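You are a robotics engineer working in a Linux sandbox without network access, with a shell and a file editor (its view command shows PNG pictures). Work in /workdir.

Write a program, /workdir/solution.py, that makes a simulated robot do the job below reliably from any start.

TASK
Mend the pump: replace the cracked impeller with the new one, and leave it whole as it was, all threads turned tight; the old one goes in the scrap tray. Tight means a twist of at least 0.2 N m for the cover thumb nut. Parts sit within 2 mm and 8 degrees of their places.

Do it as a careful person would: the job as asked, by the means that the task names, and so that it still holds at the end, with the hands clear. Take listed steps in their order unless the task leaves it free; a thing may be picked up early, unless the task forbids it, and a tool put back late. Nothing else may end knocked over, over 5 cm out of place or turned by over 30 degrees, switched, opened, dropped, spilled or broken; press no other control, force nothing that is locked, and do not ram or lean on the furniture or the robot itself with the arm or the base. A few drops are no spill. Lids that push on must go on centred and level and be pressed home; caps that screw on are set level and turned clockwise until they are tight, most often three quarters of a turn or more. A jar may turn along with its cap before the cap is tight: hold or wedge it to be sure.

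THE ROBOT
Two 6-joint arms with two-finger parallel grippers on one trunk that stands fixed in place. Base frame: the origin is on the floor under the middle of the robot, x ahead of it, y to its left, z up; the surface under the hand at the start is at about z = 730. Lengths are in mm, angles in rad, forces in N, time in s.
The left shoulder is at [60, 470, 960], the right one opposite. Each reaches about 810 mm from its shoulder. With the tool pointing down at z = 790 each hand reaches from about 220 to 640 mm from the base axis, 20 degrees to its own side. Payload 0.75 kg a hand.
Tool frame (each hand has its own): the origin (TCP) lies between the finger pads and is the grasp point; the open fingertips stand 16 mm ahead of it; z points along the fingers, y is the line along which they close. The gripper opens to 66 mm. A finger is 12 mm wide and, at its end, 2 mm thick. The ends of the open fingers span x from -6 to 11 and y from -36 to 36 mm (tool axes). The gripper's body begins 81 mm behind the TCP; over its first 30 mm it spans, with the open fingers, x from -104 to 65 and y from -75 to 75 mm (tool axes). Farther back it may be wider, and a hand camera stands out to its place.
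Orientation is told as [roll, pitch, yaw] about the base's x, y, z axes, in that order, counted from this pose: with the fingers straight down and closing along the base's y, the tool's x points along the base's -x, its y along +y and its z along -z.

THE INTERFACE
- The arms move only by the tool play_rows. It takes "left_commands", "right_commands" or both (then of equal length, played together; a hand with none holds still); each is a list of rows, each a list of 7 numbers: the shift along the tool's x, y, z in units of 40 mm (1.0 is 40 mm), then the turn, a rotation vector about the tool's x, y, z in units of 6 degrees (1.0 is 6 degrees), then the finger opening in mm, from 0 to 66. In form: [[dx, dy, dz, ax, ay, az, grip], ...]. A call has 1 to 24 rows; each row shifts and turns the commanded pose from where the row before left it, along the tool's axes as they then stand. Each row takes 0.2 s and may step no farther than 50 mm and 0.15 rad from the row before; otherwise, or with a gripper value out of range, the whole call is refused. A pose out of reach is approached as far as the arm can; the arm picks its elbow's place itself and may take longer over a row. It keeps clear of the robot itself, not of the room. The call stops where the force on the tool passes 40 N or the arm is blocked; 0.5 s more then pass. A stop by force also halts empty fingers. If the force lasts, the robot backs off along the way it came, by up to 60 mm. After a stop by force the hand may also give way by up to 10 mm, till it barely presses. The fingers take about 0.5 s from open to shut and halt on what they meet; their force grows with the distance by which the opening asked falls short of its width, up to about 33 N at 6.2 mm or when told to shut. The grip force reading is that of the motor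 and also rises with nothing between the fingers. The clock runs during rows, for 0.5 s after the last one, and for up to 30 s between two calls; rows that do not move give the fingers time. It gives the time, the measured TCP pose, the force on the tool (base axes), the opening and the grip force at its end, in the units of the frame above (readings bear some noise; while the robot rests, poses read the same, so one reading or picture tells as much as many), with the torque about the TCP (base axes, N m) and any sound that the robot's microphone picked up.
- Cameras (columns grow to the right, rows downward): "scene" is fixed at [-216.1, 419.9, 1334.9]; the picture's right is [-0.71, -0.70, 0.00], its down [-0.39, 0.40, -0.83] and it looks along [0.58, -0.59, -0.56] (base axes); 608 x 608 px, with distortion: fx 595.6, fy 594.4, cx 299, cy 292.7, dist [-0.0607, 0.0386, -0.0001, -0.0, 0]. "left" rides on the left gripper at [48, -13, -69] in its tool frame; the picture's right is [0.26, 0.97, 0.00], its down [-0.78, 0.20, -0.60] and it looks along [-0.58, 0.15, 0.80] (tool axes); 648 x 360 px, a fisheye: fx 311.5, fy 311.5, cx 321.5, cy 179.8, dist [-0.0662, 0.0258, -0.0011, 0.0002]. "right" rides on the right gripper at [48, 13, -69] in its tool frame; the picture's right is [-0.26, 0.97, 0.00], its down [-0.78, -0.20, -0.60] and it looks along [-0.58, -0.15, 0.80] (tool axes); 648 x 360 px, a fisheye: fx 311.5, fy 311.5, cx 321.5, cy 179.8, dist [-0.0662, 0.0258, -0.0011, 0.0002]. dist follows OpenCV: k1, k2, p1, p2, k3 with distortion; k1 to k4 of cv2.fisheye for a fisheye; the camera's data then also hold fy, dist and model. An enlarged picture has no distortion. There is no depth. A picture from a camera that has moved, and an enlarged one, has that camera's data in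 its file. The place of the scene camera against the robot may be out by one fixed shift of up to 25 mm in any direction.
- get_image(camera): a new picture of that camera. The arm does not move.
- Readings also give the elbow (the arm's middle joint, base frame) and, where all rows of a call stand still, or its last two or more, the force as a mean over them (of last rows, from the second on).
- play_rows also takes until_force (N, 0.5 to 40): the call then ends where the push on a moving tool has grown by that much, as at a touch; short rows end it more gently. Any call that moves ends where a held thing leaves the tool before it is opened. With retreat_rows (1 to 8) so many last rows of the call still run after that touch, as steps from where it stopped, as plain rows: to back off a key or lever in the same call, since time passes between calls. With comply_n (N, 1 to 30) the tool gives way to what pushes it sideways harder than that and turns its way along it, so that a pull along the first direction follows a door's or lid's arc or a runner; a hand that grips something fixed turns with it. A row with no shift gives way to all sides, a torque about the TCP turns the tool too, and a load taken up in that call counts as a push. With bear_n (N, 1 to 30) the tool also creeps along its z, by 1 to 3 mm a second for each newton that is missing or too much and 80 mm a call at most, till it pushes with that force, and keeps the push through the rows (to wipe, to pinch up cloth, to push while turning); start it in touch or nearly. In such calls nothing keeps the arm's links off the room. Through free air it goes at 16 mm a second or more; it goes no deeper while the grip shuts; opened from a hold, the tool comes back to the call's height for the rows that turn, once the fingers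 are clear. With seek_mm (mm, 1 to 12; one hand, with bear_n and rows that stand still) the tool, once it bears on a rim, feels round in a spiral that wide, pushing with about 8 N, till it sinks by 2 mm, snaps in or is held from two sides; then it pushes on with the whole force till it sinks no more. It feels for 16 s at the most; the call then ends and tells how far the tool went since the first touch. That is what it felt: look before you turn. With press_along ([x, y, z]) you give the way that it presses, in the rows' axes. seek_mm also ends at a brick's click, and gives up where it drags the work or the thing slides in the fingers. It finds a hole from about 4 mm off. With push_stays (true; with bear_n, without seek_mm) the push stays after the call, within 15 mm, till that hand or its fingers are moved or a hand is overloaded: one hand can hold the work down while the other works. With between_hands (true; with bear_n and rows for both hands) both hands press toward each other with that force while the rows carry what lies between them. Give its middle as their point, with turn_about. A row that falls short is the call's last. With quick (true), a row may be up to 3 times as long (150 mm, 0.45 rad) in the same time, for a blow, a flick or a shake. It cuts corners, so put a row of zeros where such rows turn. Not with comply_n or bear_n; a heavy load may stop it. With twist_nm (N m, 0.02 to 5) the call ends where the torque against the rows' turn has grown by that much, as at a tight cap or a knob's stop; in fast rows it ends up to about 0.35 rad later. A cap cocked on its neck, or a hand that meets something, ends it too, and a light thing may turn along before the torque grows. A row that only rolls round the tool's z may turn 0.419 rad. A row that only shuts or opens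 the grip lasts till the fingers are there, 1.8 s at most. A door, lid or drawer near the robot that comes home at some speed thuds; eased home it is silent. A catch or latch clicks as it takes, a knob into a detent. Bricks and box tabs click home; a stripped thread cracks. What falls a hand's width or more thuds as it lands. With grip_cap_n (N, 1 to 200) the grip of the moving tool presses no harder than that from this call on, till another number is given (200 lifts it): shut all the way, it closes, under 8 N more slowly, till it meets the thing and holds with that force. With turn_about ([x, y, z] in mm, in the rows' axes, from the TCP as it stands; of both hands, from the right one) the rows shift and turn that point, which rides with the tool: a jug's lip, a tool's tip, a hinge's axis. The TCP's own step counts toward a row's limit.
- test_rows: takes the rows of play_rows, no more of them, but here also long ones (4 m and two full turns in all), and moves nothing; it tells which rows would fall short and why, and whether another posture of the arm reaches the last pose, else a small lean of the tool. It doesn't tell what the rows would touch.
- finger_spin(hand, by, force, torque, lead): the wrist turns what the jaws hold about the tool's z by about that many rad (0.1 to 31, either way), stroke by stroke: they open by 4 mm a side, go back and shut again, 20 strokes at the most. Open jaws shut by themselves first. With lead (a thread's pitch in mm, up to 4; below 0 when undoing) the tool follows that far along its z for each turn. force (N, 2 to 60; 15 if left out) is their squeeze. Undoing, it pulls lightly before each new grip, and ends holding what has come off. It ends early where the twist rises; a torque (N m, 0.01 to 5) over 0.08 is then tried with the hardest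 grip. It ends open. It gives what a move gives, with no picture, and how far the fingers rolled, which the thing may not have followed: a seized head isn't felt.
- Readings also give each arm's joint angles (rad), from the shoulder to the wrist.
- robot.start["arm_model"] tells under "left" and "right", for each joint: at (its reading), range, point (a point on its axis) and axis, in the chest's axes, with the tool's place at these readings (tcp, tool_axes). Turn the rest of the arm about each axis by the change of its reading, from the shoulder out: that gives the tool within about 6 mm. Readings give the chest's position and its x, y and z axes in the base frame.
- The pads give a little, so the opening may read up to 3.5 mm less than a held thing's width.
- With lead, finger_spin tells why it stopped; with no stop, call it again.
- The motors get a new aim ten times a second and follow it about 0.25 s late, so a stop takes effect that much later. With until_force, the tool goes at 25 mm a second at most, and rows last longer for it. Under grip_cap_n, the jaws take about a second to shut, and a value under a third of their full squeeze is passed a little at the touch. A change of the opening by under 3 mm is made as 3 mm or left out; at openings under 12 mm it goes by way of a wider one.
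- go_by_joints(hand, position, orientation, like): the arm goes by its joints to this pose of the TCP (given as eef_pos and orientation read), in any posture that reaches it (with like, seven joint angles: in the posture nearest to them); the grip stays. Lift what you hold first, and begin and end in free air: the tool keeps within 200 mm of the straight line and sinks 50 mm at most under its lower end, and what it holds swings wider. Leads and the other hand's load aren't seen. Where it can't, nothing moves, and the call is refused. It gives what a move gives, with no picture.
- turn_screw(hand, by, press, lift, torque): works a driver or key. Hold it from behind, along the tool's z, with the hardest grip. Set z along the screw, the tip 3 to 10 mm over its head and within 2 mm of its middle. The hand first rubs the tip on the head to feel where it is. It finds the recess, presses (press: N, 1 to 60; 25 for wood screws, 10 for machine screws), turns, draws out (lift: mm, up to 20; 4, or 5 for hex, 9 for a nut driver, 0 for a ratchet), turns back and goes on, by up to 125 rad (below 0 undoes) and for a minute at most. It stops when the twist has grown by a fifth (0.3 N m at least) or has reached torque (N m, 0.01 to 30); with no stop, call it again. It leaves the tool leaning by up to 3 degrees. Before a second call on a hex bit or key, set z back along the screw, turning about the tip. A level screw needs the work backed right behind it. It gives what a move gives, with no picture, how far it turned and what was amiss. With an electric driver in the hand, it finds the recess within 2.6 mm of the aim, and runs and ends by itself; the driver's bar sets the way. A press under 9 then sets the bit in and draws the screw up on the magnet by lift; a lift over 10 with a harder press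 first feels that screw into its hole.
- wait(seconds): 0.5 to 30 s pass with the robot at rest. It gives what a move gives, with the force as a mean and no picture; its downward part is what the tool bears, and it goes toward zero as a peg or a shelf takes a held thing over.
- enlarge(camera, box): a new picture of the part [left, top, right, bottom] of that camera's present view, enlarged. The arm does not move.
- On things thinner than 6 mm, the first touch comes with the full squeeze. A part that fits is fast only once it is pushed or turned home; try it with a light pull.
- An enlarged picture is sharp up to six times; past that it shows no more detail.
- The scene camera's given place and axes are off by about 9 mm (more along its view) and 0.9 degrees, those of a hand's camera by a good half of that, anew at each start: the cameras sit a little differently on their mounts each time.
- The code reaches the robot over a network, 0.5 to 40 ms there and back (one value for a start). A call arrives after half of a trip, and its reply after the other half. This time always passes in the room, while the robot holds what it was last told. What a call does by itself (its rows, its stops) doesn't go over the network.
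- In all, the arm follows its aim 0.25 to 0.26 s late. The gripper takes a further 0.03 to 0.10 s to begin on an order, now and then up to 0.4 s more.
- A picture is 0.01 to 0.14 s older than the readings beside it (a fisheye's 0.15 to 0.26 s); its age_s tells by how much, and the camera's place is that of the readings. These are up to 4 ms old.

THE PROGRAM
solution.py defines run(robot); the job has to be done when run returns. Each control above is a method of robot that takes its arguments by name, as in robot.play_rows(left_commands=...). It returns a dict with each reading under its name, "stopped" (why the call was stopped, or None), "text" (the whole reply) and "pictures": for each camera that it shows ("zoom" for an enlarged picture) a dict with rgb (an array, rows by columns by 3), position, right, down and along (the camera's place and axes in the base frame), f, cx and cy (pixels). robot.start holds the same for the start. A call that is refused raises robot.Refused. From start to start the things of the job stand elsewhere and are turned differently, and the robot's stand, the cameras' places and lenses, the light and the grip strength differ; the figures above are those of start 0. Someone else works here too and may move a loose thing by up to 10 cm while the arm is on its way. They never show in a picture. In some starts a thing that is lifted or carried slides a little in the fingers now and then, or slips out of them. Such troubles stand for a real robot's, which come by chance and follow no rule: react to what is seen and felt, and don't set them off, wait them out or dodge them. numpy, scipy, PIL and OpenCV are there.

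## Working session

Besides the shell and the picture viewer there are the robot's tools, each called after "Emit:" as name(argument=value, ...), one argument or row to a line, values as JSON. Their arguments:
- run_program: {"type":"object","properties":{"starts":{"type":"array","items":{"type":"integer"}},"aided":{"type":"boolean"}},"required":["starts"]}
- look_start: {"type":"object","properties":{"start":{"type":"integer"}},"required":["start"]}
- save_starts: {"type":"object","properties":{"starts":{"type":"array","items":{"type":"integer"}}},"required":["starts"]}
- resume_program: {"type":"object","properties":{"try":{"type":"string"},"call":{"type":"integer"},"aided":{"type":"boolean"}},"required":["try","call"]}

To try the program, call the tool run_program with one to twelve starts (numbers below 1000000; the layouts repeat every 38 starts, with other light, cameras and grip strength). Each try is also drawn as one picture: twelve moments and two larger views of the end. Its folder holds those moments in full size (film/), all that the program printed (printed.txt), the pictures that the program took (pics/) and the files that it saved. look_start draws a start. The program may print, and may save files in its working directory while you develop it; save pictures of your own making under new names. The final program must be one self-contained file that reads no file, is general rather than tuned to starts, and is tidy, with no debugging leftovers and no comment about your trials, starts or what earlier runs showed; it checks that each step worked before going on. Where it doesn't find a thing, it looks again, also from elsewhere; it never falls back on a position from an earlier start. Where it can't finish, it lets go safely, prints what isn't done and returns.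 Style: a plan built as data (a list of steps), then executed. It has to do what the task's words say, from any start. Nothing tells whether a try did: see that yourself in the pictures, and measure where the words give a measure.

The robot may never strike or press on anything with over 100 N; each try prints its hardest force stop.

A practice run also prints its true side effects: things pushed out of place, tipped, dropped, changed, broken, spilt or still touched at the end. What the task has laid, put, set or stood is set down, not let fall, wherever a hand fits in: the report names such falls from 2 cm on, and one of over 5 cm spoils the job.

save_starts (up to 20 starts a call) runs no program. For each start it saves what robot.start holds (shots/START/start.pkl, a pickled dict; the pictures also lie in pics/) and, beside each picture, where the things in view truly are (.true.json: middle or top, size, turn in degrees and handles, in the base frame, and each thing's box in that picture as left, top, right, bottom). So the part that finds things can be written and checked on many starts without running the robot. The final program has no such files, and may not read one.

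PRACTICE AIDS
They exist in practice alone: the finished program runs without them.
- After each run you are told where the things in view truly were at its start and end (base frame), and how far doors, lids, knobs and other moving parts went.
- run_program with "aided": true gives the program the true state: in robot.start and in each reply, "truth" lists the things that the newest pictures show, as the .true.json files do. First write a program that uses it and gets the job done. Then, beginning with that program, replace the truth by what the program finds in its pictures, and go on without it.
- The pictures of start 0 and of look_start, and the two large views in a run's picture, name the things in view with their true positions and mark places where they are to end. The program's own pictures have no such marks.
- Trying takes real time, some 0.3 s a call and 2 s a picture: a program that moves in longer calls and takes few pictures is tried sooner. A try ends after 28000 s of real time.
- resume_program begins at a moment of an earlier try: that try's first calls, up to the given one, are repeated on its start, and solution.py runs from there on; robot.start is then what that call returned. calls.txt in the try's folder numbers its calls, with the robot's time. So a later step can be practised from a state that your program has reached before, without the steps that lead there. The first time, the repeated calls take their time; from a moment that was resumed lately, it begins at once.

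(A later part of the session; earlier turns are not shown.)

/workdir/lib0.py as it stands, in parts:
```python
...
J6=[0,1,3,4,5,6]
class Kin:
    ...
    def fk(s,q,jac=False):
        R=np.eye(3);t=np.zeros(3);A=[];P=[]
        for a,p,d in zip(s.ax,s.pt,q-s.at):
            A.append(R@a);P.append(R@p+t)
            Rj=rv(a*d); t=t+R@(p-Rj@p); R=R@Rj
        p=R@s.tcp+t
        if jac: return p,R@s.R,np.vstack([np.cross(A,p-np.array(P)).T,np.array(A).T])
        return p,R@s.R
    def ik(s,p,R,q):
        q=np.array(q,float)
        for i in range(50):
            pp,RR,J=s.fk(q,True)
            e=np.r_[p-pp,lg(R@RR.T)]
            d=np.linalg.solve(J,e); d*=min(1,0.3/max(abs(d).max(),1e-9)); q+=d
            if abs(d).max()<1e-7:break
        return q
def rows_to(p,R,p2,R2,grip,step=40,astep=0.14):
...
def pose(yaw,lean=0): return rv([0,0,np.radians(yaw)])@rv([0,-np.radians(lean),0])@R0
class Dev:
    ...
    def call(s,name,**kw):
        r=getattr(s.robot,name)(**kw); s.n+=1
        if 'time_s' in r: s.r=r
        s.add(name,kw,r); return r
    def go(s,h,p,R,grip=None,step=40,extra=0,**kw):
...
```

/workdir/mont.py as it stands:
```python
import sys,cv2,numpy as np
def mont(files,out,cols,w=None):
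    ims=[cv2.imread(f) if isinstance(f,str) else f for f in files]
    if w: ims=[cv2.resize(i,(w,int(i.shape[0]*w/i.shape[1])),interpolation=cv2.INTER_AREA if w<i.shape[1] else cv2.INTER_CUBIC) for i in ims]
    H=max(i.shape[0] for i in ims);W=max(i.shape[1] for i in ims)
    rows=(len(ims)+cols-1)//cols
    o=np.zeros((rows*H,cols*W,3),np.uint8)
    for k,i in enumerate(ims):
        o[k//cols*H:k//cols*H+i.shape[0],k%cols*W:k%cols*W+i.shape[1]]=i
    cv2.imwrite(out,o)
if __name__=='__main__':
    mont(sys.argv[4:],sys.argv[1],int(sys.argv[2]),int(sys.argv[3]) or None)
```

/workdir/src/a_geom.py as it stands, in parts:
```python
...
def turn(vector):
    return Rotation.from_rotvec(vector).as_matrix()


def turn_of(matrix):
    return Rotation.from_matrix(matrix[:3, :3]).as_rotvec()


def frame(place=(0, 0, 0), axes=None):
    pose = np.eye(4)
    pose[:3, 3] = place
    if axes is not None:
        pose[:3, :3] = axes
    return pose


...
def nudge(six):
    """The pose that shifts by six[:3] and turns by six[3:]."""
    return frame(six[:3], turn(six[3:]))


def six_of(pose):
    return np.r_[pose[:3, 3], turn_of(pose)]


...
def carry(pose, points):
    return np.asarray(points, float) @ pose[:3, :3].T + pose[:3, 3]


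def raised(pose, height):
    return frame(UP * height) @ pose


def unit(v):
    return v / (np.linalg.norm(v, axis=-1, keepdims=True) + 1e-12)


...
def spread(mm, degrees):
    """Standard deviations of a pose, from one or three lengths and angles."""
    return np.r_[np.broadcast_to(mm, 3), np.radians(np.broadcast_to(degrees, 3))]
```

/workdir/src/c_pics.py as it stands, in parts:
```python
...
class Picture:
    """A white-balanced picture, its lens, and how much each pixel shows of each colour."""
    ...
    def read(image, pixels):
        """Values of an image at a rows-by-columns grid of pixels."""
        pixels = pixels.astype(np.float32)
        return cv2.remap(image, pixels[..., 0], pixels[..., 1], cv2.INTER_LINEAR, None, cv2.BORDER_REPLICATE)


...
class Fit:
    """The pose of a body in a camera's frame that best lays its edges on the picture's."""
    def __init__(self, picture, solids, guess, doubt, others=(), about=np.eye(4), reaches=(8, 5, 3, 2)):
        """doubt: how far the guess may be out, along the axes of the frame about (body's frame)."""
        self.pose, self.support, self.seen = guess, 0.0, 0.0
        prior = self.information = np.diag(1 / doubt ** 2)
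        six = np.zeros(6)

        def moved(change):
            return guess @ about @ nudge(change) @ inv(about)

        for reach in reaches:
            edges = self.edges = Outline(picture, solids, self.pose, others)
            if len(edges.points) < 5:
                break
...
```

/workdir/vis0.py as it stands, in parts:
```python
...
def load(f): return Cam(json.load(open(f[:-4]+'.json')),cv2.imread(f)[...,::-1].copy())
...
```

```bash
cd /workdir; cat lib0.py > solution.py; cat >> solution.py <<'E'
def run(robot):
    D=Dev(robot); K={h:Kin(robot.start,h) for h in('left','right')}
    D.go('left',[60+575*np.cos(.6),470-575*np.sin(.6),880],pose(-35))
    D.go('right',[60+450*np.cos(.7),-470+450*np.sin(.7),850],pose(40))
    q0={h:K[h].ik(*D.cmd[h],np.array(D.r[h+'_joint angles'])[J6]) for h in K}
    def step(d,n=1):
        rows={}
        for h in K:
            p,R=K[h].fk(q0[h]+d); rows[h+'_commands']=rows_to(*D.cmd[h],p,R,66,1000,1)[:1]+[[0,0,0,0,0,0,66]]*(n-1); D.cmd[h]=(p,R)
        D.call('play_rows',**rows)
    tri=lambda k,P:(abs((k/P+.75)%1*4-2)-1)
    for k in range(90):
        step(np.array([.016*tri(k,32),.04*tri(k,44),.03*tri(k,36),.014*tri(k,20),.016*tri(k,24),.014*tri(k,16)]))
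    rng=np.random.default_rng(1)
    for k in range(12):
        d=rng.uniform(-1,1,6)*[.02,.05,.04,.02,.02,.02]
        step(d);step(d);step(d)
E
```

```text
(no output)
```

Emit:
run_program(
  starts=[2,11],
)

```text
start 2: the program ran to its end; ended at 100 s after 128 calls; force stops 0; side effects: none; picture: runs/009_start2/film.png
truly, at the start (base frame, mm): new impeller middle [253.0, -212.0, 752.0], turned -68.0 degrees; pump cover middle [400.0, -5.0, 821.0], turned -90.0 degrees; cover thumb nut middle [400.0, 49.0, 822.0], turned -90.0 degrees; cover thumb nut middle [400.0, -59.0, 822.0], turned -90.0 degrees; pump scrap top [422.0, 145.0, 734.0], turned -56.0 degrees; scrap tray middle [422.0, 145.0, 741.0], turned -56.0 degrees; leaflet middle [677.0, -108.0, 856.0], turned -99.0 degrees
truly, at the end (base frame, mm): new impeller middle [253.0, -212.0, 752.0], turned -68.0 degrees; pump cover middle [400.0, -5.0, 821.0], turned -90.0 degrees; cover thumb nut middle [400.0, 49.0, 822.0], turned -90.0 degrees; cover thumb nut middle [400.0, -59.0, 822.0], turned -90.0 degrees; pump scrap top [422.0, 145.0, 734.0], turned -56.0 degrees; scrap tray middle [422.0, 145.0, 741.0], turned -56.0 degrees; black lead boot middle [475.0, -431.0, 754.0], turned 0.0 degrees; leaflet middle [677.0, -108.0, 856.0], turned -99.0 degrees; black coil lead middle [590.0, -431.0, 752.0]; red lead boot middle [475.0, -493.0, 754.0], turned 0.0 degrees; red spark plug lead middle [608.0, -493.0, 750.0]; black lead boot middle [705.0, -431.0, 754.0], turned 180.0 degrees; red spark plug lead middle [608.0, -555.0, 750.0]

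start 11: the program ran to its end; ended at 98 s after 128 calls; force stops 0; side effects: none; picture: runs/009_start11/film.png
truly, at the start (base frame, mm): new impeller middle [409.0, -118.0, 752.0], turned -52.0 degrees; pump cover middle [400.0, 45.0, 821.0], turned -90.0 degrees; cover thumb nut middle [400.0, 99.0, 822.0], turned -90.0 degrees; cover thumb nut middle [400.0, -9.0, 822.0], turned -90.0 degrees; pump scrap top [289.0, -95.0, 734.0], turned 0.0 degrees; scrap tray middle [289.0, -95.0, 741.0], turned 0.0 degrees; black lead boot middle [475.0, -381.0, 754.0], turned 0.0 degrees; leaflet middle [660.0, -23.0, 856.0], turned -75.0 degrees
truly, at the end (base frame, mm): new impeller middle [409.0, -118.0, 752.0], turned -52.0 degrees; pump cover middle [400.0, 45.0, 821.0], turned -90.0 degrees; cover thumb nut middle [400.0, 99.0, 822.0], turned -90.0 degrees; cover thumb nut middle [400.0, -9.0, 822.0], turned -90.0 degrees; pump scrap top [289.0, -95.0, 734.0], turned 0.0 degrees; scrap tray middle [289.0, -95.0, 741.0], turned 0.0 degrees; leaflet middle [660.0, -23.0, 856.0], turned -75.0 degrees; black lead boot middle [475.0, -381.0, 754.0], turned 0.0 degrees; red lead boot middle [475.0, -443.0, 754.0], turned 0.0 degrees; black coil lead middle [590.0, -381.0, 752.0]; red lead boot middle [475.0, -505.0, 754.0], turned 0.0 degrees; red spark plug lead middle [608.0, -443.0, 750.0]; black lead boot middle [705.0, -381.0, 754.0], turned 180.0 degrees; red spark plug lead middle [608.0, -505.0, 750.0]; red lead boot middle [740.0, -443.0, 754.0], turned 180.0 degrees
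```

```bash
cd /workdir; cat > an2.py <<'E'
from lib0 import *
from mont import mont
ims=[]
for s in (2,11):
  L=pickle.load(open(f'runs/009_start{s}/log.pkl','rb'))
  for h in('left','right'):
    K=Kin(L[0]['r'],h); Q=[];C=[];F=[]
    for e in L[3:]:
        r=e['r']; q=np.array(r[h+'_joint angles'])[J6]; Q.append(q); C.append(K.ik(*e['cmd'][h],q)); F.append(np.r_[r[h+'_ft_force'],r[h+'_moment']])
    Q=np.array(Q);C=np.array(C); im=np.full((1000,480,3),255,np.uint8)
    for j in range(6):
        y0=[70,260,510,690,810,930][j]; m=C[:90,j].mean()
        for a,col in((C[:,j]-m,(0,0,255)),(Q[:,j]-m,(0,0,0)),(C[:,j]-Q[:,j],(255,0,0))):
            cv2.polylines(im,[np.c_[np.arange(len(a))*3.7,y0-a*2500].astype(np.int32)],False,col,1,cv2.LINE_AA)
        for k in(-2,-1,0,1,2): cv2.line(im,(0,y0+25*k),(480,y0+25*k),(200,200,200) if k else (0,200,0),1)
    ims.append(im)
mont(ims,'v/m.png',4)
E
python3 an2.py
```

```text
(no output)
```

View /workdir/v/m.png

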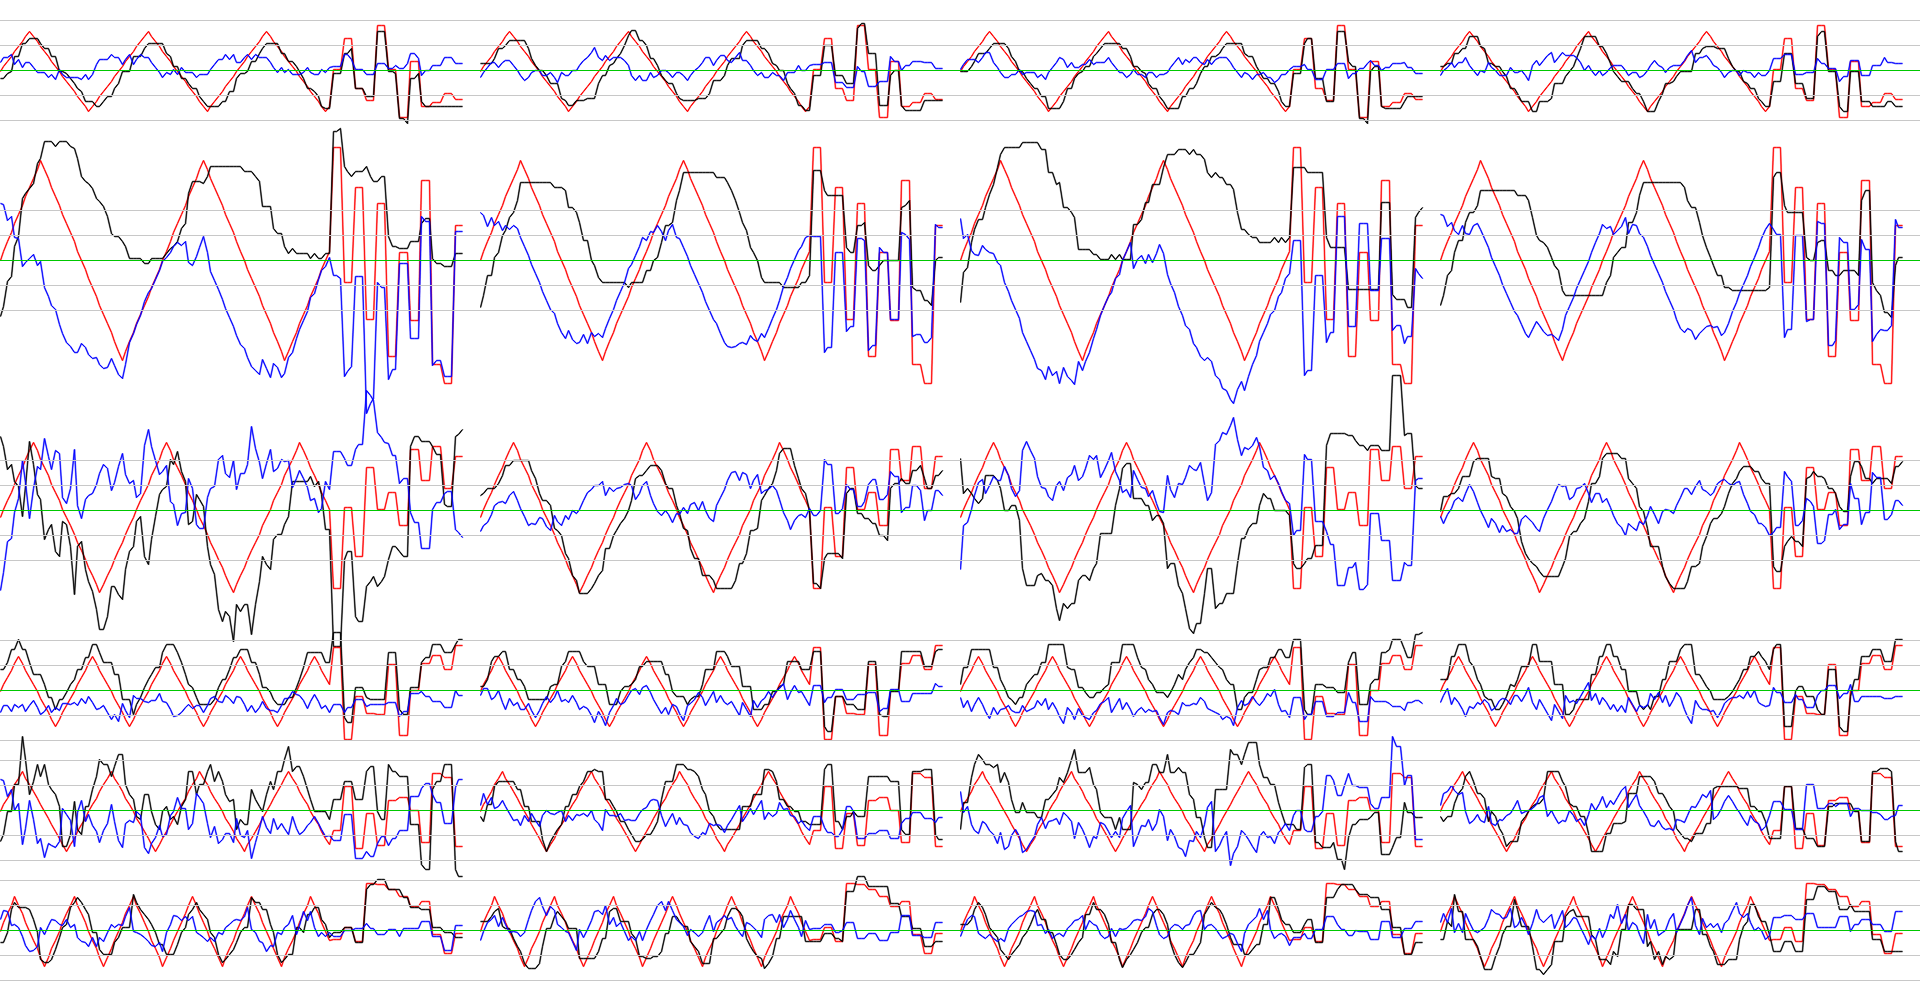

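```bash
cd /workdir; cat > src/e_arm.py <<'E'
# ---------------------------------------------------------------- the arms

MOVING_JOINTS = [0, 1, 3, 4, 5, 6]
SLACK = np.array([3.5, 21, 7, 2.5, 3, 2.5]) / 1000   # half of each joint's friction band, rad
SAG = np.array([0, -14, 3, 0, 0, 0]) / 1000          # the middle of that band
NEGLIGIBLE = np.array([0.6, 1.5, 1.5, 1.5, 1.5, 3]) / 1000


class Trouble(Exception):
    """A step didn't work."""


class Arm:
    """One arm: its kinematics, what its camera has shown of their errors, and its moves."""

    def __init__(self, robot, name):
        self.robot, self.name = robot, name
        model, chest = robot.start["arm_model"][name], np.array(robot.start["chest position"])
        self.rest = np.array(model["at"])[MOVING_JOINTS]
        self.pivots = np.array(model["point"])[MOVING_JOINTS] + chest
        self.axes = unit(np.array(model["axis"])[MOVING_JOINTS])
        self.tool = frame(model["tcp"] + chest, Rotation.from_matrix(np.transpose(model["tool_axes"])).as_matrix())
        self.shoulder = self.pivots[1]
        self.slack, self.grip = np.zeros(6), 66.0
        self.note(robot.start)
        self.mount = inv(self.reading) @ Picture(robot.start["pictures"][name]).pose
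        self.errors = np.zeros(18)
        self.doubt = np.diag(np.r_[np.radians([0.4, 0.7, 0.7, 2, 2, 3]), spread(7, 0.4), spread(0.5, 0.3)] ** 2)
        self.seen_from = self.reading

    def note(self, reply):
        self.reply = reply
        axes = Rotation.from_euler("xyz", reply[self.name + "_orientation"]).as_matrix() @ FINGERS_DOWN
        self.reading = frame(reply[self.name + "_eef_pos"], axes)
        self.joints = self.solve(self.reading, np.array(reply[self.name + "_joint angles"])[MOVING_JOINTS])
        self.opening = reply[self.name + "_opening"]
        self.force = np.array(reply[self.name + "_ft_force"])
        return reply

    def forward(self, joints):
        """The tool's pose at these joint angles, and its Jacobian."""
        pose, axes, pivots = np.eye(4), [], []
        for axis, pivot, turned in zip(self.axes, self.pivots,
                                       Rotation.from_rotvec(self.axes * (joints - self.rest)[:, None]).as_matrix()):
            axes.append(pose[:3, :3] @ axis)
            pivots.append(carry(pose, pivot))
            pose = pose @ frame(pivot - turned @ pivot, turned)
        pose = pose @ self.tool
        return pose, np.c_[np.cross(axes, pose[:3, 3] - pivots), axes].T

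    def solve(self, goal, joints):
        for _ in range(40):
            pose, jacobian = self.forward(joints)
            step = np.linalg.solve(jacobian, np.r_[goal[:3, 3] - pose[:3, 3], turn_of(goal @ inv(pose))])
            joints = joints + step * min(1, 0.3 / (np.abs(step).max() + 1e-12))
            joints[2] = max(joints[2], 0.3)
            if np.abs(step).max() < 1e-6:
                break
        return joints

    def true_pose(self, joints, errors=None):
        """Where the tool really is: errors are joint offsets, a shift of the base, and a local rest."""
        errors = self.errors if errors is None else errors
        return nudge(errors[6:12]) @ self.forward(joints + errors[:6])[0] @ nudge(errors[12:])

    def true_joints(self, goal):
        goal = inv(nudge(self.errors[6:12])) @ goal @ inv(nudge(self.errors[12:]))
        return self.solve(goal, self.joints + self.errors[:6]) - self.errors[:6]

    @property
    def pose(self):
        return self.true_pose(self.joints)

    @property
    def camera(self):
        return self.pose @ self.mount

    def camera_slopes(self):
        """How the camera's pose depends on the errors; their local part fades with travel."""
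        gone = six_of(inv(self.seen_from) @ self.reading)
        kept = np.exp(-(np.linalg.norm(gone[:3]) + 100 * np.linalg.norm(gone[3:]) + 3) / 150)
        fade = np.r_[np.ones(12), np.full(6, kept)]
        self.seen_from, self.errors = self.reading, self.errors * fade
        self.doubt = self.doubt * np.outer(fade, fade) + np.diag(np.r_[np.zeros(12), spread(0.7, 0.25) ** 2] * (1 - fade ** 2))
        back = inv(self.camera)
        return np.stack([six_of(back @ self.true_pose(self.joints, self.errors + step) @ self.mount) / 1e-4
                         for step in np.eye(18) * 1e-4], 1)

    def locate(self, picture, solids, pose, others=(), reaches=(8, 5, 3, 2)):
        """Correct the arm's errors by a fixed body of known pose in its camera's picture."""
        slopes = self.camera_slopes()
        guess, doubt = inv(self.camera) @ pose, slopes @ self.doubt @ slopes.T
        fit = Fit(picture, solids, guess, doubt, others, inv(guess), reaches)
        if fit.good:
            gain = self.doubt @ slopes.T @ np.linalg.inv(doubt)
            self.errors = self.errors + gain @ six_of(guess @ inv(fit.pose))
            self.doubt = self.doubt - gain @ (doubt - fit.doubt) @ gain.T
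        return fit

    def play(self, poses, **options):
        """Play the rows that lead through these commanded poses."""
        steps = [six_of(inv(a) @ b) for a, b in zip(poses, poses[1:])]
        rows = [[*(step / spread(40, 6)).tolist(), self.grip] for step in steps]
        for k in range(0, len(rows), 24):
            if self.note(self.robot.play_rows(**{self.name + "_commands": rows[k:k + 24]}, **options))["stopped"]:
                break
        return self.reply

    def step(self, goal, stride=45, **options):
        """One straight move toward the goal, which first takes up the joints' slack."""
        before, change = self.joints, self.true_joints(goal) - self.joints
        change[np.abs(change) < NEGLIGIBLE] = 0
        slack = np.where(change == 0, self.slack, np.sign(change) * SLACK)
        now, taut, end = (self.forward(before + SAG + x)[0] for x in (self.slack, slack, slack + change))
        way = six_of(inv(taut) @ end)
        count = int(max(np.linalg.norm(way[:3]) / stride, np.linalg.norm(way[3:]) / 0.13)) + 1
        poses = [taut @ nudge(way * (k + 1) / count) for k in range(count)]
        first = six_of(inv(now) @ poses[0])
        if np.linalg.norm(first[:3]) > 48 or np.linalg.norm(first[3:]) > 0.14 or count > 1:
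            poses.insert(0, taut)
        reply = self.play([now, *poses], **options)
        moved = self.joints - before
        self.slack = np.where((np.abs(moved) > 0.0025) & (moved * change > 0), slack,
                              np.clip(slack + change - moved, -SLACK, SLACK))
        return reply


E
python3 - <<'E'
s=open('/workdir/src/c_pics.py').read()
s=s.replace("""        self.pose, self.support, self.seen = guess, 0.0, 0.0
        prior = self.information = np.diag(1 / doubt ** 2)
""","""        self.pose, self.support, self.seen = guess, 0.0, 0.0
        prior = self.information = np.linalg.inv(doubt if doubt.ndim == 2 else np.diag(doubt ** 2))
""")
s=s.rstrip()+"""
        self.doubt = np.linalg.inv(self.information)
        self.good = self.support > 0.45 and self.seen > 30


"""
open('/workdir/src/c_pics.py','w').write(s)
E
cat > devtools.py <<'E'
import pickle, time, os
np.set_printoptions(precision=2,suppress=True,linewidth=200)
_out=open('dev.txt','w')
def say(*a):
    print(*a,file=_out,flush=True)
class Spy:
    def __init__(s,robot):
        s._r=robot; s.start=robot.start; s.Refused=robot.Refused; s.n=0; s.f=open('log.pkl','wb'); s._add('start',{},robot.start)
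    def _add(s,name,kw,r):
        rr={k:v for k,v in r.items() if k!='pictures'}
        pickle.dump(dict(n=s.n,name=name,kw=kw,r=rr),s.f); s.f.flush()
    def __getattr__(s,name):
        def f(**kw):
            r=getattr(s._r,name)(**kw); s.n+=1; s._add(name,kw,r); return r
        return f
E
cat > x1.py <<'E'
def run(robot):
    robot=Spy(robot); rng=np.random.default_rng(0)
    for h,sg,reach in(('left',1,565),('right',-1,480)):
        a=Arm(robot,h); az=-sg*.6
        base=frame([60+reach*np.cos(az),sg*470+reach*np.sin(az),880],turn(UP*az)@FINGERS_DOWN)
        for k in range(12):
            g=frame(rng.normal(size=3)*(8 if k%2 else 2))@base@nudge(np.r_[0,0,0,rng.normal(size=3)*.02]); s=''
            for i in range(6):
                a.step(g); e=six_of(inv(g)@a.pose); s+=' | %4.1f %4.1f %4.1f %3.1f'%(*e[:3],np.degrees(np.linalg.norm(e[3:])))
            say(h[0],s)
        s=''
        for k in range(12):
            g=raised(g,-2); a.step(g); e=six_of(inv(g)@a.pose); s+=' | %4.1f %4.1f %4.1f %3.1f'%(*e[:3],np.degrees(np.linalg.norm(e[3:])))
        say('down',s); s=''
        for k in range(6):
            g=raised(g,5); a.step(g); e=six_of(inv(g)@a.pose); s+=' | %4.1f %4.1f %4.1f %3.1f'%(*e[:3],np.degrees(np.linalg.norm(e[3:])))
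        say('up',s)
        a.step(frame([300,sg*400,1000],FINGERS_DOWN))
E
cat src/[a-e]_*.py devtools.py x1.py > solution.py
```

```text
(no output)
```

Emit:
run_program(
  starts=[2],
)

```text
start 2: the program ran to its end; ended at 142 s after 182 calls; force stops 0; side effects: none; picture: runs/010_start2/film.png
truly, at the start (base frame, mm): new impeller middle [253.0, -212.0, 752.0], turned -68.0 degrees; pump cover middle [400.0, -5.0, 821.0], turned -90.0 degrees; cover thumb nut middle [400.0, 49.0, 822.0], turned -90.0 degrees; cover thumb nut middle [400.0, -59.0, 822.0], turned -90.0 degrees; pump scrap top [422.0, 145.0, 734.0], turned -56.0 degrees; scrap tray middle [422.0, 145.0, 741.0], turned -56.0 degrees; leaflet middle [677.0, -108.0, 856.0], turned -99.0 degrees
truly, at the end (base frame, mm): new impeller middle [253.0, -212.0, 752.0], turned -68.0 degrees; pump cover middle [400.0, -5.0, 821.0], turned -90.0 degrees; cover thumb nut middle [400.0, 49.0, 822.0], turned -90.0 degrees; cover thumb nut middle [400.0, -59.0, 822.0], turned -90.0 degrees; pump scrap top [422.0, 145.0, 734.0], turned -56.0 degrees; black lead boot middle [475.0, -431.0, 754.0], turned 0.0 degrees; red lead boot middle [475.0, -493.0, 754.0], turned 0.0 degrees; red lead boot middle [475.0, -555.0, 754.0], turned 0.0 degrees; black coil lead middle [590.0, -431.0, 752.0]; scrap tray middle [422.0, 145.0, 741.0], turned -56.0 degrees; red spark plug lead middle [608.0, -493.0, 750.0]; red spark plug lead middle [608.0, -555.0, 750.0]
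```

```bash
cd /workdir; cat runs/010_start2/dev.txt
```

```text
l  |  4.6  1.8  4.2 0.7 | -1.8 -0.2  0.5 0.5 | -1.0  1.9  2.0 0.4 | -0.3 -1.0  2.0 0.2 |  0.6 -1.2 -0.7 0.2 | -1.2 -0.2 -2.3 0.4
l  | -0.1 -2.3 -2.4 0.5 |  0.4  2.0  1.6 0.5 |  0.6 -0.5  3.9 0.5 | -0.4 -0.1 -2.1 0.6 | -2.0  0.1 -1.3 0.5 |  0.7 -0.8 -0.1 0.5
l  |  1.4 -0.4  1.6 0.6 |  0.7  0.4  0.5 0.4 | -1.3 -0.0 -1.9 0.3 |  1.6 -0.3  2.0 0.5 | -1.4  1.0  0.8 0.3 |  1.9 -0.5  1.7 0.6
l  |  2.2  0.6  3.5 0.4 | -2.1 -0.2 -4.8 0.6 | -0.9 -0.1 -1.0 0.3 |  1.8  0.7  2.2 0.4 | -0.7  0.6 -2.7 0.5 | -0.8 -0.2  0.7 0.3
l  | -0.1  0.6 -0.1 0.3 | -0.0  0.4 -0.3 0.4 |  0.1  0.7  0.6 0.3 |  1.4 -1.2  3.2 0.4 | -0.8  0.0 -4.1 0.2 | -0.0  0.3  1.3 0.1
l  | -0.8 -0.4  0.2 0.2 |  1.1  0.9 -1.0 0.3 | -1.8  0.0  0.0 0.4 |  1.0 -0.4  2.8 0.5 |  0.0 -0.4  0.3 0.1 |  0.5 -0.6 -0.8 0.3
l  | -0.7 -2.1 -0.6 0.4 |  2.9  2.8  2.2 0.5 |  0.7 -1.0 -2.3 0.3 | -0.6 -1.0  1.0 0.1 |  0.7 -0.6  3.2 0.3 | -1.8 -0.8 -4.7 0.5
l  | -1.9  1.4  1.8 0.2 |  2.9  1.5  2.1 1.0 | -1.9  0.3 -5.5 0.8 |  4.0 -1.3  8.8 1.0 | -3.0  0.3 -4.0 0.5 | -0.3  0.3  0.2 0.2
l  | -0.5 -1.0 -1.1 0.3 |  0.7 -0.1 -0.6 0.3 | -1.6 -0.2 -1.4 0.5 | -0.3 -0.1  0.7 0.3 |  0.8 -0.1  0.9 0.4 |  0.3  1.3  0.1 0.4
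l  | -1.1  1.6  1.1 0.3 |  0.6 -0.2  0.2 0.1 |  0.0 -0.3 -0.1 0.6 | -0.7 -0.3 -0.6 0.2 | -0.6  0.1 -0.9 0.4 |  0.7 -0.5  1.2 0.3
l  | -0.1 -1.0 -1.7 0.5 | -1.1  1.2 -0.0 0.3 |  0.0 -0.6  1.7 0.4 |  1.4 -0.5  1.2 0.3 | -1.6  0.4 -3.3 0.4 |  0.8  0.2  1.3 0.5
l  |  0.5 -1.9  1.0 0.3 | -1.7  0.7 -0.3 0.5 | -0.7  0.1 -1.6 0.3 |  3.2  0.0  5.5 0.6 |  1.0  0.6 -0.8 0.1 |  0.2  0.6 -2.8 0.2
down  |  0.3 -0.5  0.3 0.3 |  0.3 -0.3  1.0 0.2 |  0.3  0.4 -1.2 0.2 | -1.1  0.3  0.6 0.3 |  0.5 -0.2  4.1 0.3 |  1.0  1.1  1.1 0.6 | -1.6  0.3 -4.6 0.4 |  0.2 -0.8  1.4 0.2 | -2.3 -0.5 -2.7 0.4 |  1.7  0.8  3.6 0.2 | -1.5  0.9 -2.7 0.6 |  1.6 -0.6  0.4 0.5
up  |  1.4 -2.3  0.9 0.3 |  0.6 -1.5  1.4 0.3 | -0.3 -0.1  0.5 0.4 | -1.3  0.3 -1.7 0.3 | -1.7  0.4 -1.9 0.8 |  1.8 -0.9  0.5 0.7
r  |  6.5 -0.3  5.7 1.6 | -4.6  0.7 -3.1 0.8 | -2.5  0.1 -0.9 0.5 | -0.9  0.0  0.2 0.1 |  0.8 -0.7  1.0 0.2 |  0.8 -0.2  0.9 0.3
r  |  1.3  1.0 -1.2 0.2 | -1.0  0.4  0.7 0.2 | -0.9 -0.1  0.4 0.2 |  0.2  0.6  0.5 0.2 | -1.1 -0.1 -2.7 0.4 | -0.2  1.1 -0.6 0.3
r  |  0.8 -2.0  0.3 0.2 |  1.6 -0.4  0.5 0.5 | -0.8 -0.3 -0.2 0.4 |  0.5 -0.2  0.4 0.2 | -0.8  0.8 -1.9 0.3 |  1.2  0.1  0.8 0.1
r  | -0.3 -0.6  1.5 0.2 | -1.3  1.2 -0.9 0.1 | -0.3  0.4  0.8 0.4 |  1.8  0.7  0.5 0.2 |  0.4  0.9  0.4 0.0 | -0.6 -1.1 -0.3 0.3
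r  |  0.2  1.7  1.7 0.4 |  0.7 -0.4 -0.3 0.4 | -0.7  0.3 -0.4 0.2 | -0.7  0.2  0.6 0.5 |  0.0  0.3 -0.8 0.5 |  0.1  0.4 -0.6 0.2
r  |  0.4 -1.4 -0.4 0.8 | -1.1  0.3 -0.5 0.5 | -0.6  0.1  0.6 0.6 | -2.0 -0.8  0.6 0.3 |  1.4 -0.1  0.5 0.2 |  1.7  1.3  0.4 0.3
r  |  0.6 -1.0  0.8 0.3 | -1.5 -0.2 -1.2 0.2 | -0.1  0.8  1.2 0.3 |  0.2 -1.2  1.2 0.2 |  0.3  0.8  0.0 0.3 |  0.2  0.1 -1.5 0.1
r  | -1.3 -0.9 -1.2 0.3 | -0.8 -1.1  0.4 0.3 |  2.4  0.6  1.1 0.3 |  1.0 -0.2 -0.4 0.3 | -2.1 -0.0  0.5 0.4 |  0.4 -0.2  0.6 0.4
r  | -1.8 -0.3 -3.8 0.2 |  0.9  0.1  1.7 0.0 |  0.8  0.4  1.0 0.2 |  0.5  0.2  0.2 0.2 | -0.5  0.2  0.4 0.1 |  0.4  0.2 -0.4 0.5
r  |  0.0 -0.6 -1.9 0.3 |  2.2  0.8  1.1 0.1 |  0.5 -1.1  0.3 0.3 | -0.6  1.3  0.1 0.2 | -0.5 -0.2 -0.1 0.1 | -0.7 -0.7 -1.3 0.3
r  | -0.1 -2.3  0.1 0.4 |  0.1  1.1  0.5 0.4 |  0.3 -0.5 -0.1 0.2 |  0.0 -0.1 -0.6 0.1 | -0.8 -0.1 -0.8 0.4 |  0.3  0.4 -0.5 0.3
r  | -0.3  0.9 -1.1 0.2 |  0.2  0.4 -0.4 0.2 |  0.5 -1.6  1.4 0.2 |  1.5  2.2  1.3 0.4 |  1.3 -0.6  1.3 0.2 |  0.5 -0.3  0.4 0.1
down  | -0.8  0.1 -1.0 0.1 | -2.5  0.3 -1.4 0.6 |  0.8 -0.7  0.5 0.2 | -0.4  1.1 -0.8 0.3 |  0.5 -1.0 -1.7 0.4 |  0.4  1.6  0.2 0.2 | -0.6 -0.8  0.2 0.3 |  0.7 -0.6  2.8 0.5 | -1.2 -1.7 -2.1 0.3 | -0.9  0.9 -0.5 0.6 |  0.4 -0.0  0.2 0.2 |  0.6 -0.8  1.2 0.3
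up  |  0.5 -0.6 -0.5 0.3 | -0.4 -0.7 -1.7 0.4 |  0.3  0.1 -0.1 0.4 | -1.3  0.1 -0.3 0.3 | -1.0 -0.2  0.0 0.2 |  1.8  0.4 -0.9 0.6
```

```bash
cd /workdir; cat > x1.py <<'E'
def run(robot):
    robot=Spy(robot); rng=np.random.default_rng(0)
    h,sg,reach='left',1,590
    a=Arm(robot,h); az=-sg*.6
    base=frame([60+reach*np.cos(az),sg*470+reach*np.sin(az),850],turn(UP*az)@FINGERS_DOWN)
    a.step(base)
    def test(tag,rows,n=10,**kw):
        Q=[]
        for k in range(n):
            r=robot.play_rows(left_commands=rows,**kw); Q.append(r['left_joint angles'])
        Q=np.array(Q)*1000; say(tag,'elbow',(Q[:,3]-Q[0,3]).astype(int),'waist',(Q[:,0]-Q[0,0]).astype(int),'roll',(Q[:,6]-Q[0,6]).astype(int),r['time_s'])
    z=[0,0,0,0,0,0,66]
    for s in(.01,.1,.4,1.5):
        test(f'y{s}',[[0,s/40,0,0,0,0,66]])
    test('y-.4+zeros',[[0,-.4/40,0,0,0,0,66],z,z])
    test('y-.1x5',[[0,-.1/40,0,0,0,0,66]]*5)
    test('y-.4 uf',[[0,-.4/40,0,0,0,0,66]],until_force=20)
    test('y-.4 comply',[[0,-.4/40,0,0,0,0,66]],comply_n=30)
    test('y-.4 twist',[[0,-.4/40,0,0,0,0,66]],twist_nm=3)
    test('y-.4 quick',[[0,-.4/40,0,0,0,0,66]],quick=True)
    test('roll',[[0,0,0,0,0,.02,66]])
    test('zero',[z])
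E
cat src/[a-e]_*.py devtools.py x1.py > solution.py
```

```text
(no output)
```

Emit:
run_program(
  starts=[2],
)

```text
start 2: the program ran to its end; ended at 103 s after 121 calls; force stops 0; side effects: none; picture: runs/011_start2/film.png
truly, at the start (base frame, mm): new impeller middle [253.0, -212.0, 752.0], turned -68.0 degrees; pump cover middle [400.0, -5.0, 821.0], turned -90.0 degrees; cover thumb nut middle [400.0, 49.0, 822.0], turned -90.0 degrees; cover thumb nut middle [400.0, -59.0, 822.0], turned -90.0 degrees; pump scrap top [422.0, 145.0, 734.0], turned -56.0 degrees; scrap tray middle [422.0, 145.0, 741.0], turned -56.0 degrees; leaflet middle [677.0, -108.0, 856.0], turned -99.0 degrees
truly, at the end (base frame, mm): new impeller middle [253.0, -212.0, 752.0], turned -68.0 degrees; pump cover middle [400.0, -5.0, 821.0], turned -90.0 degrees; cover thumb nut middle [400.0, 49.0, 822.0], turned -90.0 degrees; cover thumb nut middle [400.0, -59.0, 822.0], turned -90.0 degrees; pump scrap top [422.0, 145.0, 734.0], turned -56.0 degrees; scrap tray middle [422.0, 145.0, 741.0], turned -56.0 degrees; leaflet middle [677.0, -108.0, 856.0], turned -99.0 degrees; black lead boot middle [475.0, -431.0, 754.0], turned 0.0 degrees
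```

```bash
cd /workdir; cat runs/011_start2/dev.txt
```

```text
y0.01 elbow [ 0  0 -2 -2 -2 -2 -4 -4 -4 -4] waist [ 0  0  0 -2 -2 -2 -2 -2 -2 -2] roll [0 0 0 0 0 0 0 0 0 0] 9.3
y0.1 elbow [  0  -6 -19 -29 -29 -29 -45 -47 -38 -40] waist [0 0 0 0 0 0 0 0 0 0] roll [0 0 0 0 0 0 0 0 0 0] 16.8
y0.4 elbow [  0  -1  -1 -14 -10  -7  -7  -8  -8  -8] waist [ 0  0  0  0  0  0 -1 -1 -1 -1] roll [ 0  0  0  0 -2 -2 -2 -2 -2 -2] 24.3
y1.5 elbow [ 0 -5 -2  0  2  0 12 21 16 14] waist [  0  -1  -3  -7  -7  -8 -14 -15 -17 -19] roll [  0   0  -3  -7  -7  -9 -14 -16 -17 -21] 31.8
y-.4+zeros elbow [ 0 -3 -5 -3 -3 -1  0  0  0  0] waist [ 0 -2 -2 -2 -2 -2 -2 -2 -2  0] roll [0 0 0 0 0 0 0 0 0 2] 43.1
y-.1x5 elbow [ 0 -1 -3 -3 -1 -1 -7 -8 -8 -3] waist [0 0 2 2 4 4 4 7 7 7] roll [0 0 0 2 2 2 3 5 5 7] 58.5
y-.4 uf elbow [  0  -1 -12 -17 -17 -19 -17 -17 -17 -15] waist [0 0 2 2 4 5 5 5 7 7] roll [0 0 3 3 3 5 7 7 7 7] 65.8
y-.4 comply elbow [ 0  0  2 -1 -1  7  7  9  9  9] waist [0 0 2 2 2 4 4 5 5 7] roll [0 0 1 1 1 3 3 3 3 5] 73.4
y-.4 twist elbow [  0   0   0   0   0   0   0 -14 -14 -16] waist [0 2 2 2 4 4 5 5 5 5] roll [0 2 3 3 3 5 5 5 5 5] 80.7
y-.4 quick elbow [ 0  0  0  3  5  3  5  8  8 12] waist [0 2 2 4 4 5 5 7 7 9] roll [0 2 2 3 3 5 5 7 7 8] 88.1
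roll elbow [  0   0   0   0  -2  -3   0   9  12 -14] waist [0 0 0 0 0 0 0 0 0 0] roll [  0   0   0  -1  -3  -3  -8 -10 -10 -15] 95.6
zero elbow [ 0  0  0  0 -2 -2 -2 -2 -4 -4] waist [0 0 0 0 0 0 0 0 0 0] roll [0 0 0 0 0 0 0 0 0 0] 103.0
```

```bash
cd /workdir && ls && wc -l src/*.py *.py && cat src/a_geom.py src/b_shapes.py
```

```text
an1.py
an2.py
ba.py
devtools.py
dv.py
fit1.pkl
fit2.pkl
lib0.py
mont.py
pics
runs
shots
solution.py
src
start0
t1.py
t2.py
t3.py
t4.py
tab.py
v
vis0.py
x1.py
   74 src/a_geom.py
   67 src/b_shapes.py
  155 src/c_pics.py
   42 src/d_models.py
  127 src/e_arm.py
   16 an1.py
   17 an2.py
   35 ba.py
   15 devtools.py
   37 dv.py
   66 lib0.py
   12 mont.py
  502 solution.py
   21 t1.py
   19 t2.py
   11 t3.py
   23 t4.py
   10 tab.py
   21 vis0.py
   22 x1.py
 1292 total
import cv2
import numpy as np
from scipy.ndimage import gaussian_filter1d
from scipy.spatial import ConvexHull
from scipy.spatial.transform import Rotation

# ---------------------------------------------------------------- poses

UP = np.array([0.0, 0.0, 1.0])
FINGERS_DOWN = np.diag([-1.0, 1.0, -1.0])


def turn(vector):
    return Rotation.from_rotvec(vector).as_matrix()


def turn_of(matrix):
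    return Rotation.from_matrix(matrix[:3, :3]).as_rotvec()


def frame(place=(0, 0, 0), axes=None):
    pose = np.eye(4)
    pose[:3, 3] = place
    if axes is not None:
        pose[:3, :3] = axes
    return pose


def upright(place, yaw=0.0):
    return frame(place, turn(UP * yaw))


def nudge(six):
    """The pose that shifts by six[:3] and turns by six[3:]."""
    return frame(six[:3], turn(six[3:]))


def six_of(pose):
    return np.r_[pose[:3, 3], turn_of(pose)]


def inv(pose):
    return frame(-pose[:3, :3].T @ pose[:3, 3], pose[:3, :3].T)


def carry(pose, points):
    return np.asarray(points, float) @ pose[:3, :3].T + pose[:3, 3]


def raised(pose, height):
    return frame(UP * height) @ pose


def unit(v):
    return v / (np.linalg.norm(v, axis=-1, keepdims=True) + 1e-12)


def yaw_of(pose):
    return np.arctan2(pose[1, 0] - pose[0, 1], pose[0, 0] + pose[1, 1])


def tilt_of(pose):
    return np.arccos(np.clip(pose[2, 2], -1, 1))


def wrap(angle, period=2 * np.pi):
    return (angle + period / 2) % period - period / 2


def spread(mm, degrees):
    """Standard deviations of a pose, from one or three lengths and angles."""
    return np.r_[np.broadcast_to(mm, 3), np.radians(np.broadcast_to(degrees, 3))]


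# ---------------------------------------------------------------- shapes

GREY, BRASS, BLUE, RED, DARK, STEEL = range(6)


def circle(radius, at=(0, 0), sides=32):
    angles = (np.arange(sides) + 0.5) * 2 * np.pi / sides
    return np.c_[np.cos(angles), np.sin(angles)] * radius + at


def hull(*outlines):
    points = np.vstack(outlines)
    return points[ConvexHull(points).vertices]


def oblong(half_x, half_y, radius):
    return hull(*[circle(radius, (sx * (half_x - radius), sy * (half_y - radius)), 12)
                  for sx in (-1, 1) for sy in (-1, 1)])


class Solid:
    """A convex solid between two outlines, with points sampled along its edges."""

    def __init__(self, colour, outline, low, high, top=None, pose=np.eye(4), sure=1.0, step=1.5):
        count = len(outline)
        a = carry(pose, np.c_[outline, np.full(count, low)])
        b = carry(pose, np.c_[outline if top is None else top, np.full(count, high)])
        a2, b2 = np.roll(a, -1, 0), np.roll(b, -1, 0)
        sides = unit(np.cross(a2 - a, b - a))
        lid = np.tile(pose[:3, 2], (count, 1))
        self.colour = colour
        self.normals = np.vstack([sides, lid[0], -lid[0]])
        self.offsets = np.sum(self.normals * np.vstack([a, b[0], a[0]]), 1)
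        self.corners = np.vstack([a, b])
        edges = zip(np.vstack([a, b, a]), np.vstack([a2, b2, b]), np.vstack([sides] * 3),
                    np.vstack([-lid, lid, np.roll(sides, 1, 0)]))
        samples = []
        for start, end, face1, face2 in edges:
            length = np.linalg.norm(end - start)
            n = max(1, round(length / step))
            for k in range(n):
                samples.append(np.r_[start + (end - start) * (k + 0.5) / n, (end - start) / length,
                                     face1, face2, sure * length / n / step])
        self.samples = np.array(samples)

    def cast(self, origin, rays):
        """The distance along each ray to this solid (infinite where it misses)."""
        slope = rays @ self.normals.T
        slope[np.abs(slope) < 1e-9] = 1e-9
        reach = (self.offsets - self.normals @ origin) / slope
        enter = np.where(slope < 0, reach, -np.inf).max(1)
        leave = np.where(slope > 0, reach, np.inf).min(1)
        return np.where((enter < leave) & (enter > 0), enter, np.inf)


def cast(bodies, rays):
    """Distance to, and colour of, what rays from a camera meet among (solids, pose) pairs."""
    distance, colour = np.full(len(rays), np.inf), np.full(len(rays), GREY)
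    for solids, pose in bodies:
        origin, local = inv(pose)[:3, 3], rays @ pose[:3, :3]
        for solid in solids:
            hit = solid.cast(origin, local)
            colour[hit < distance] = solid.colour
            distance = np.minimum(distance, hit)
    return distance, colour
```

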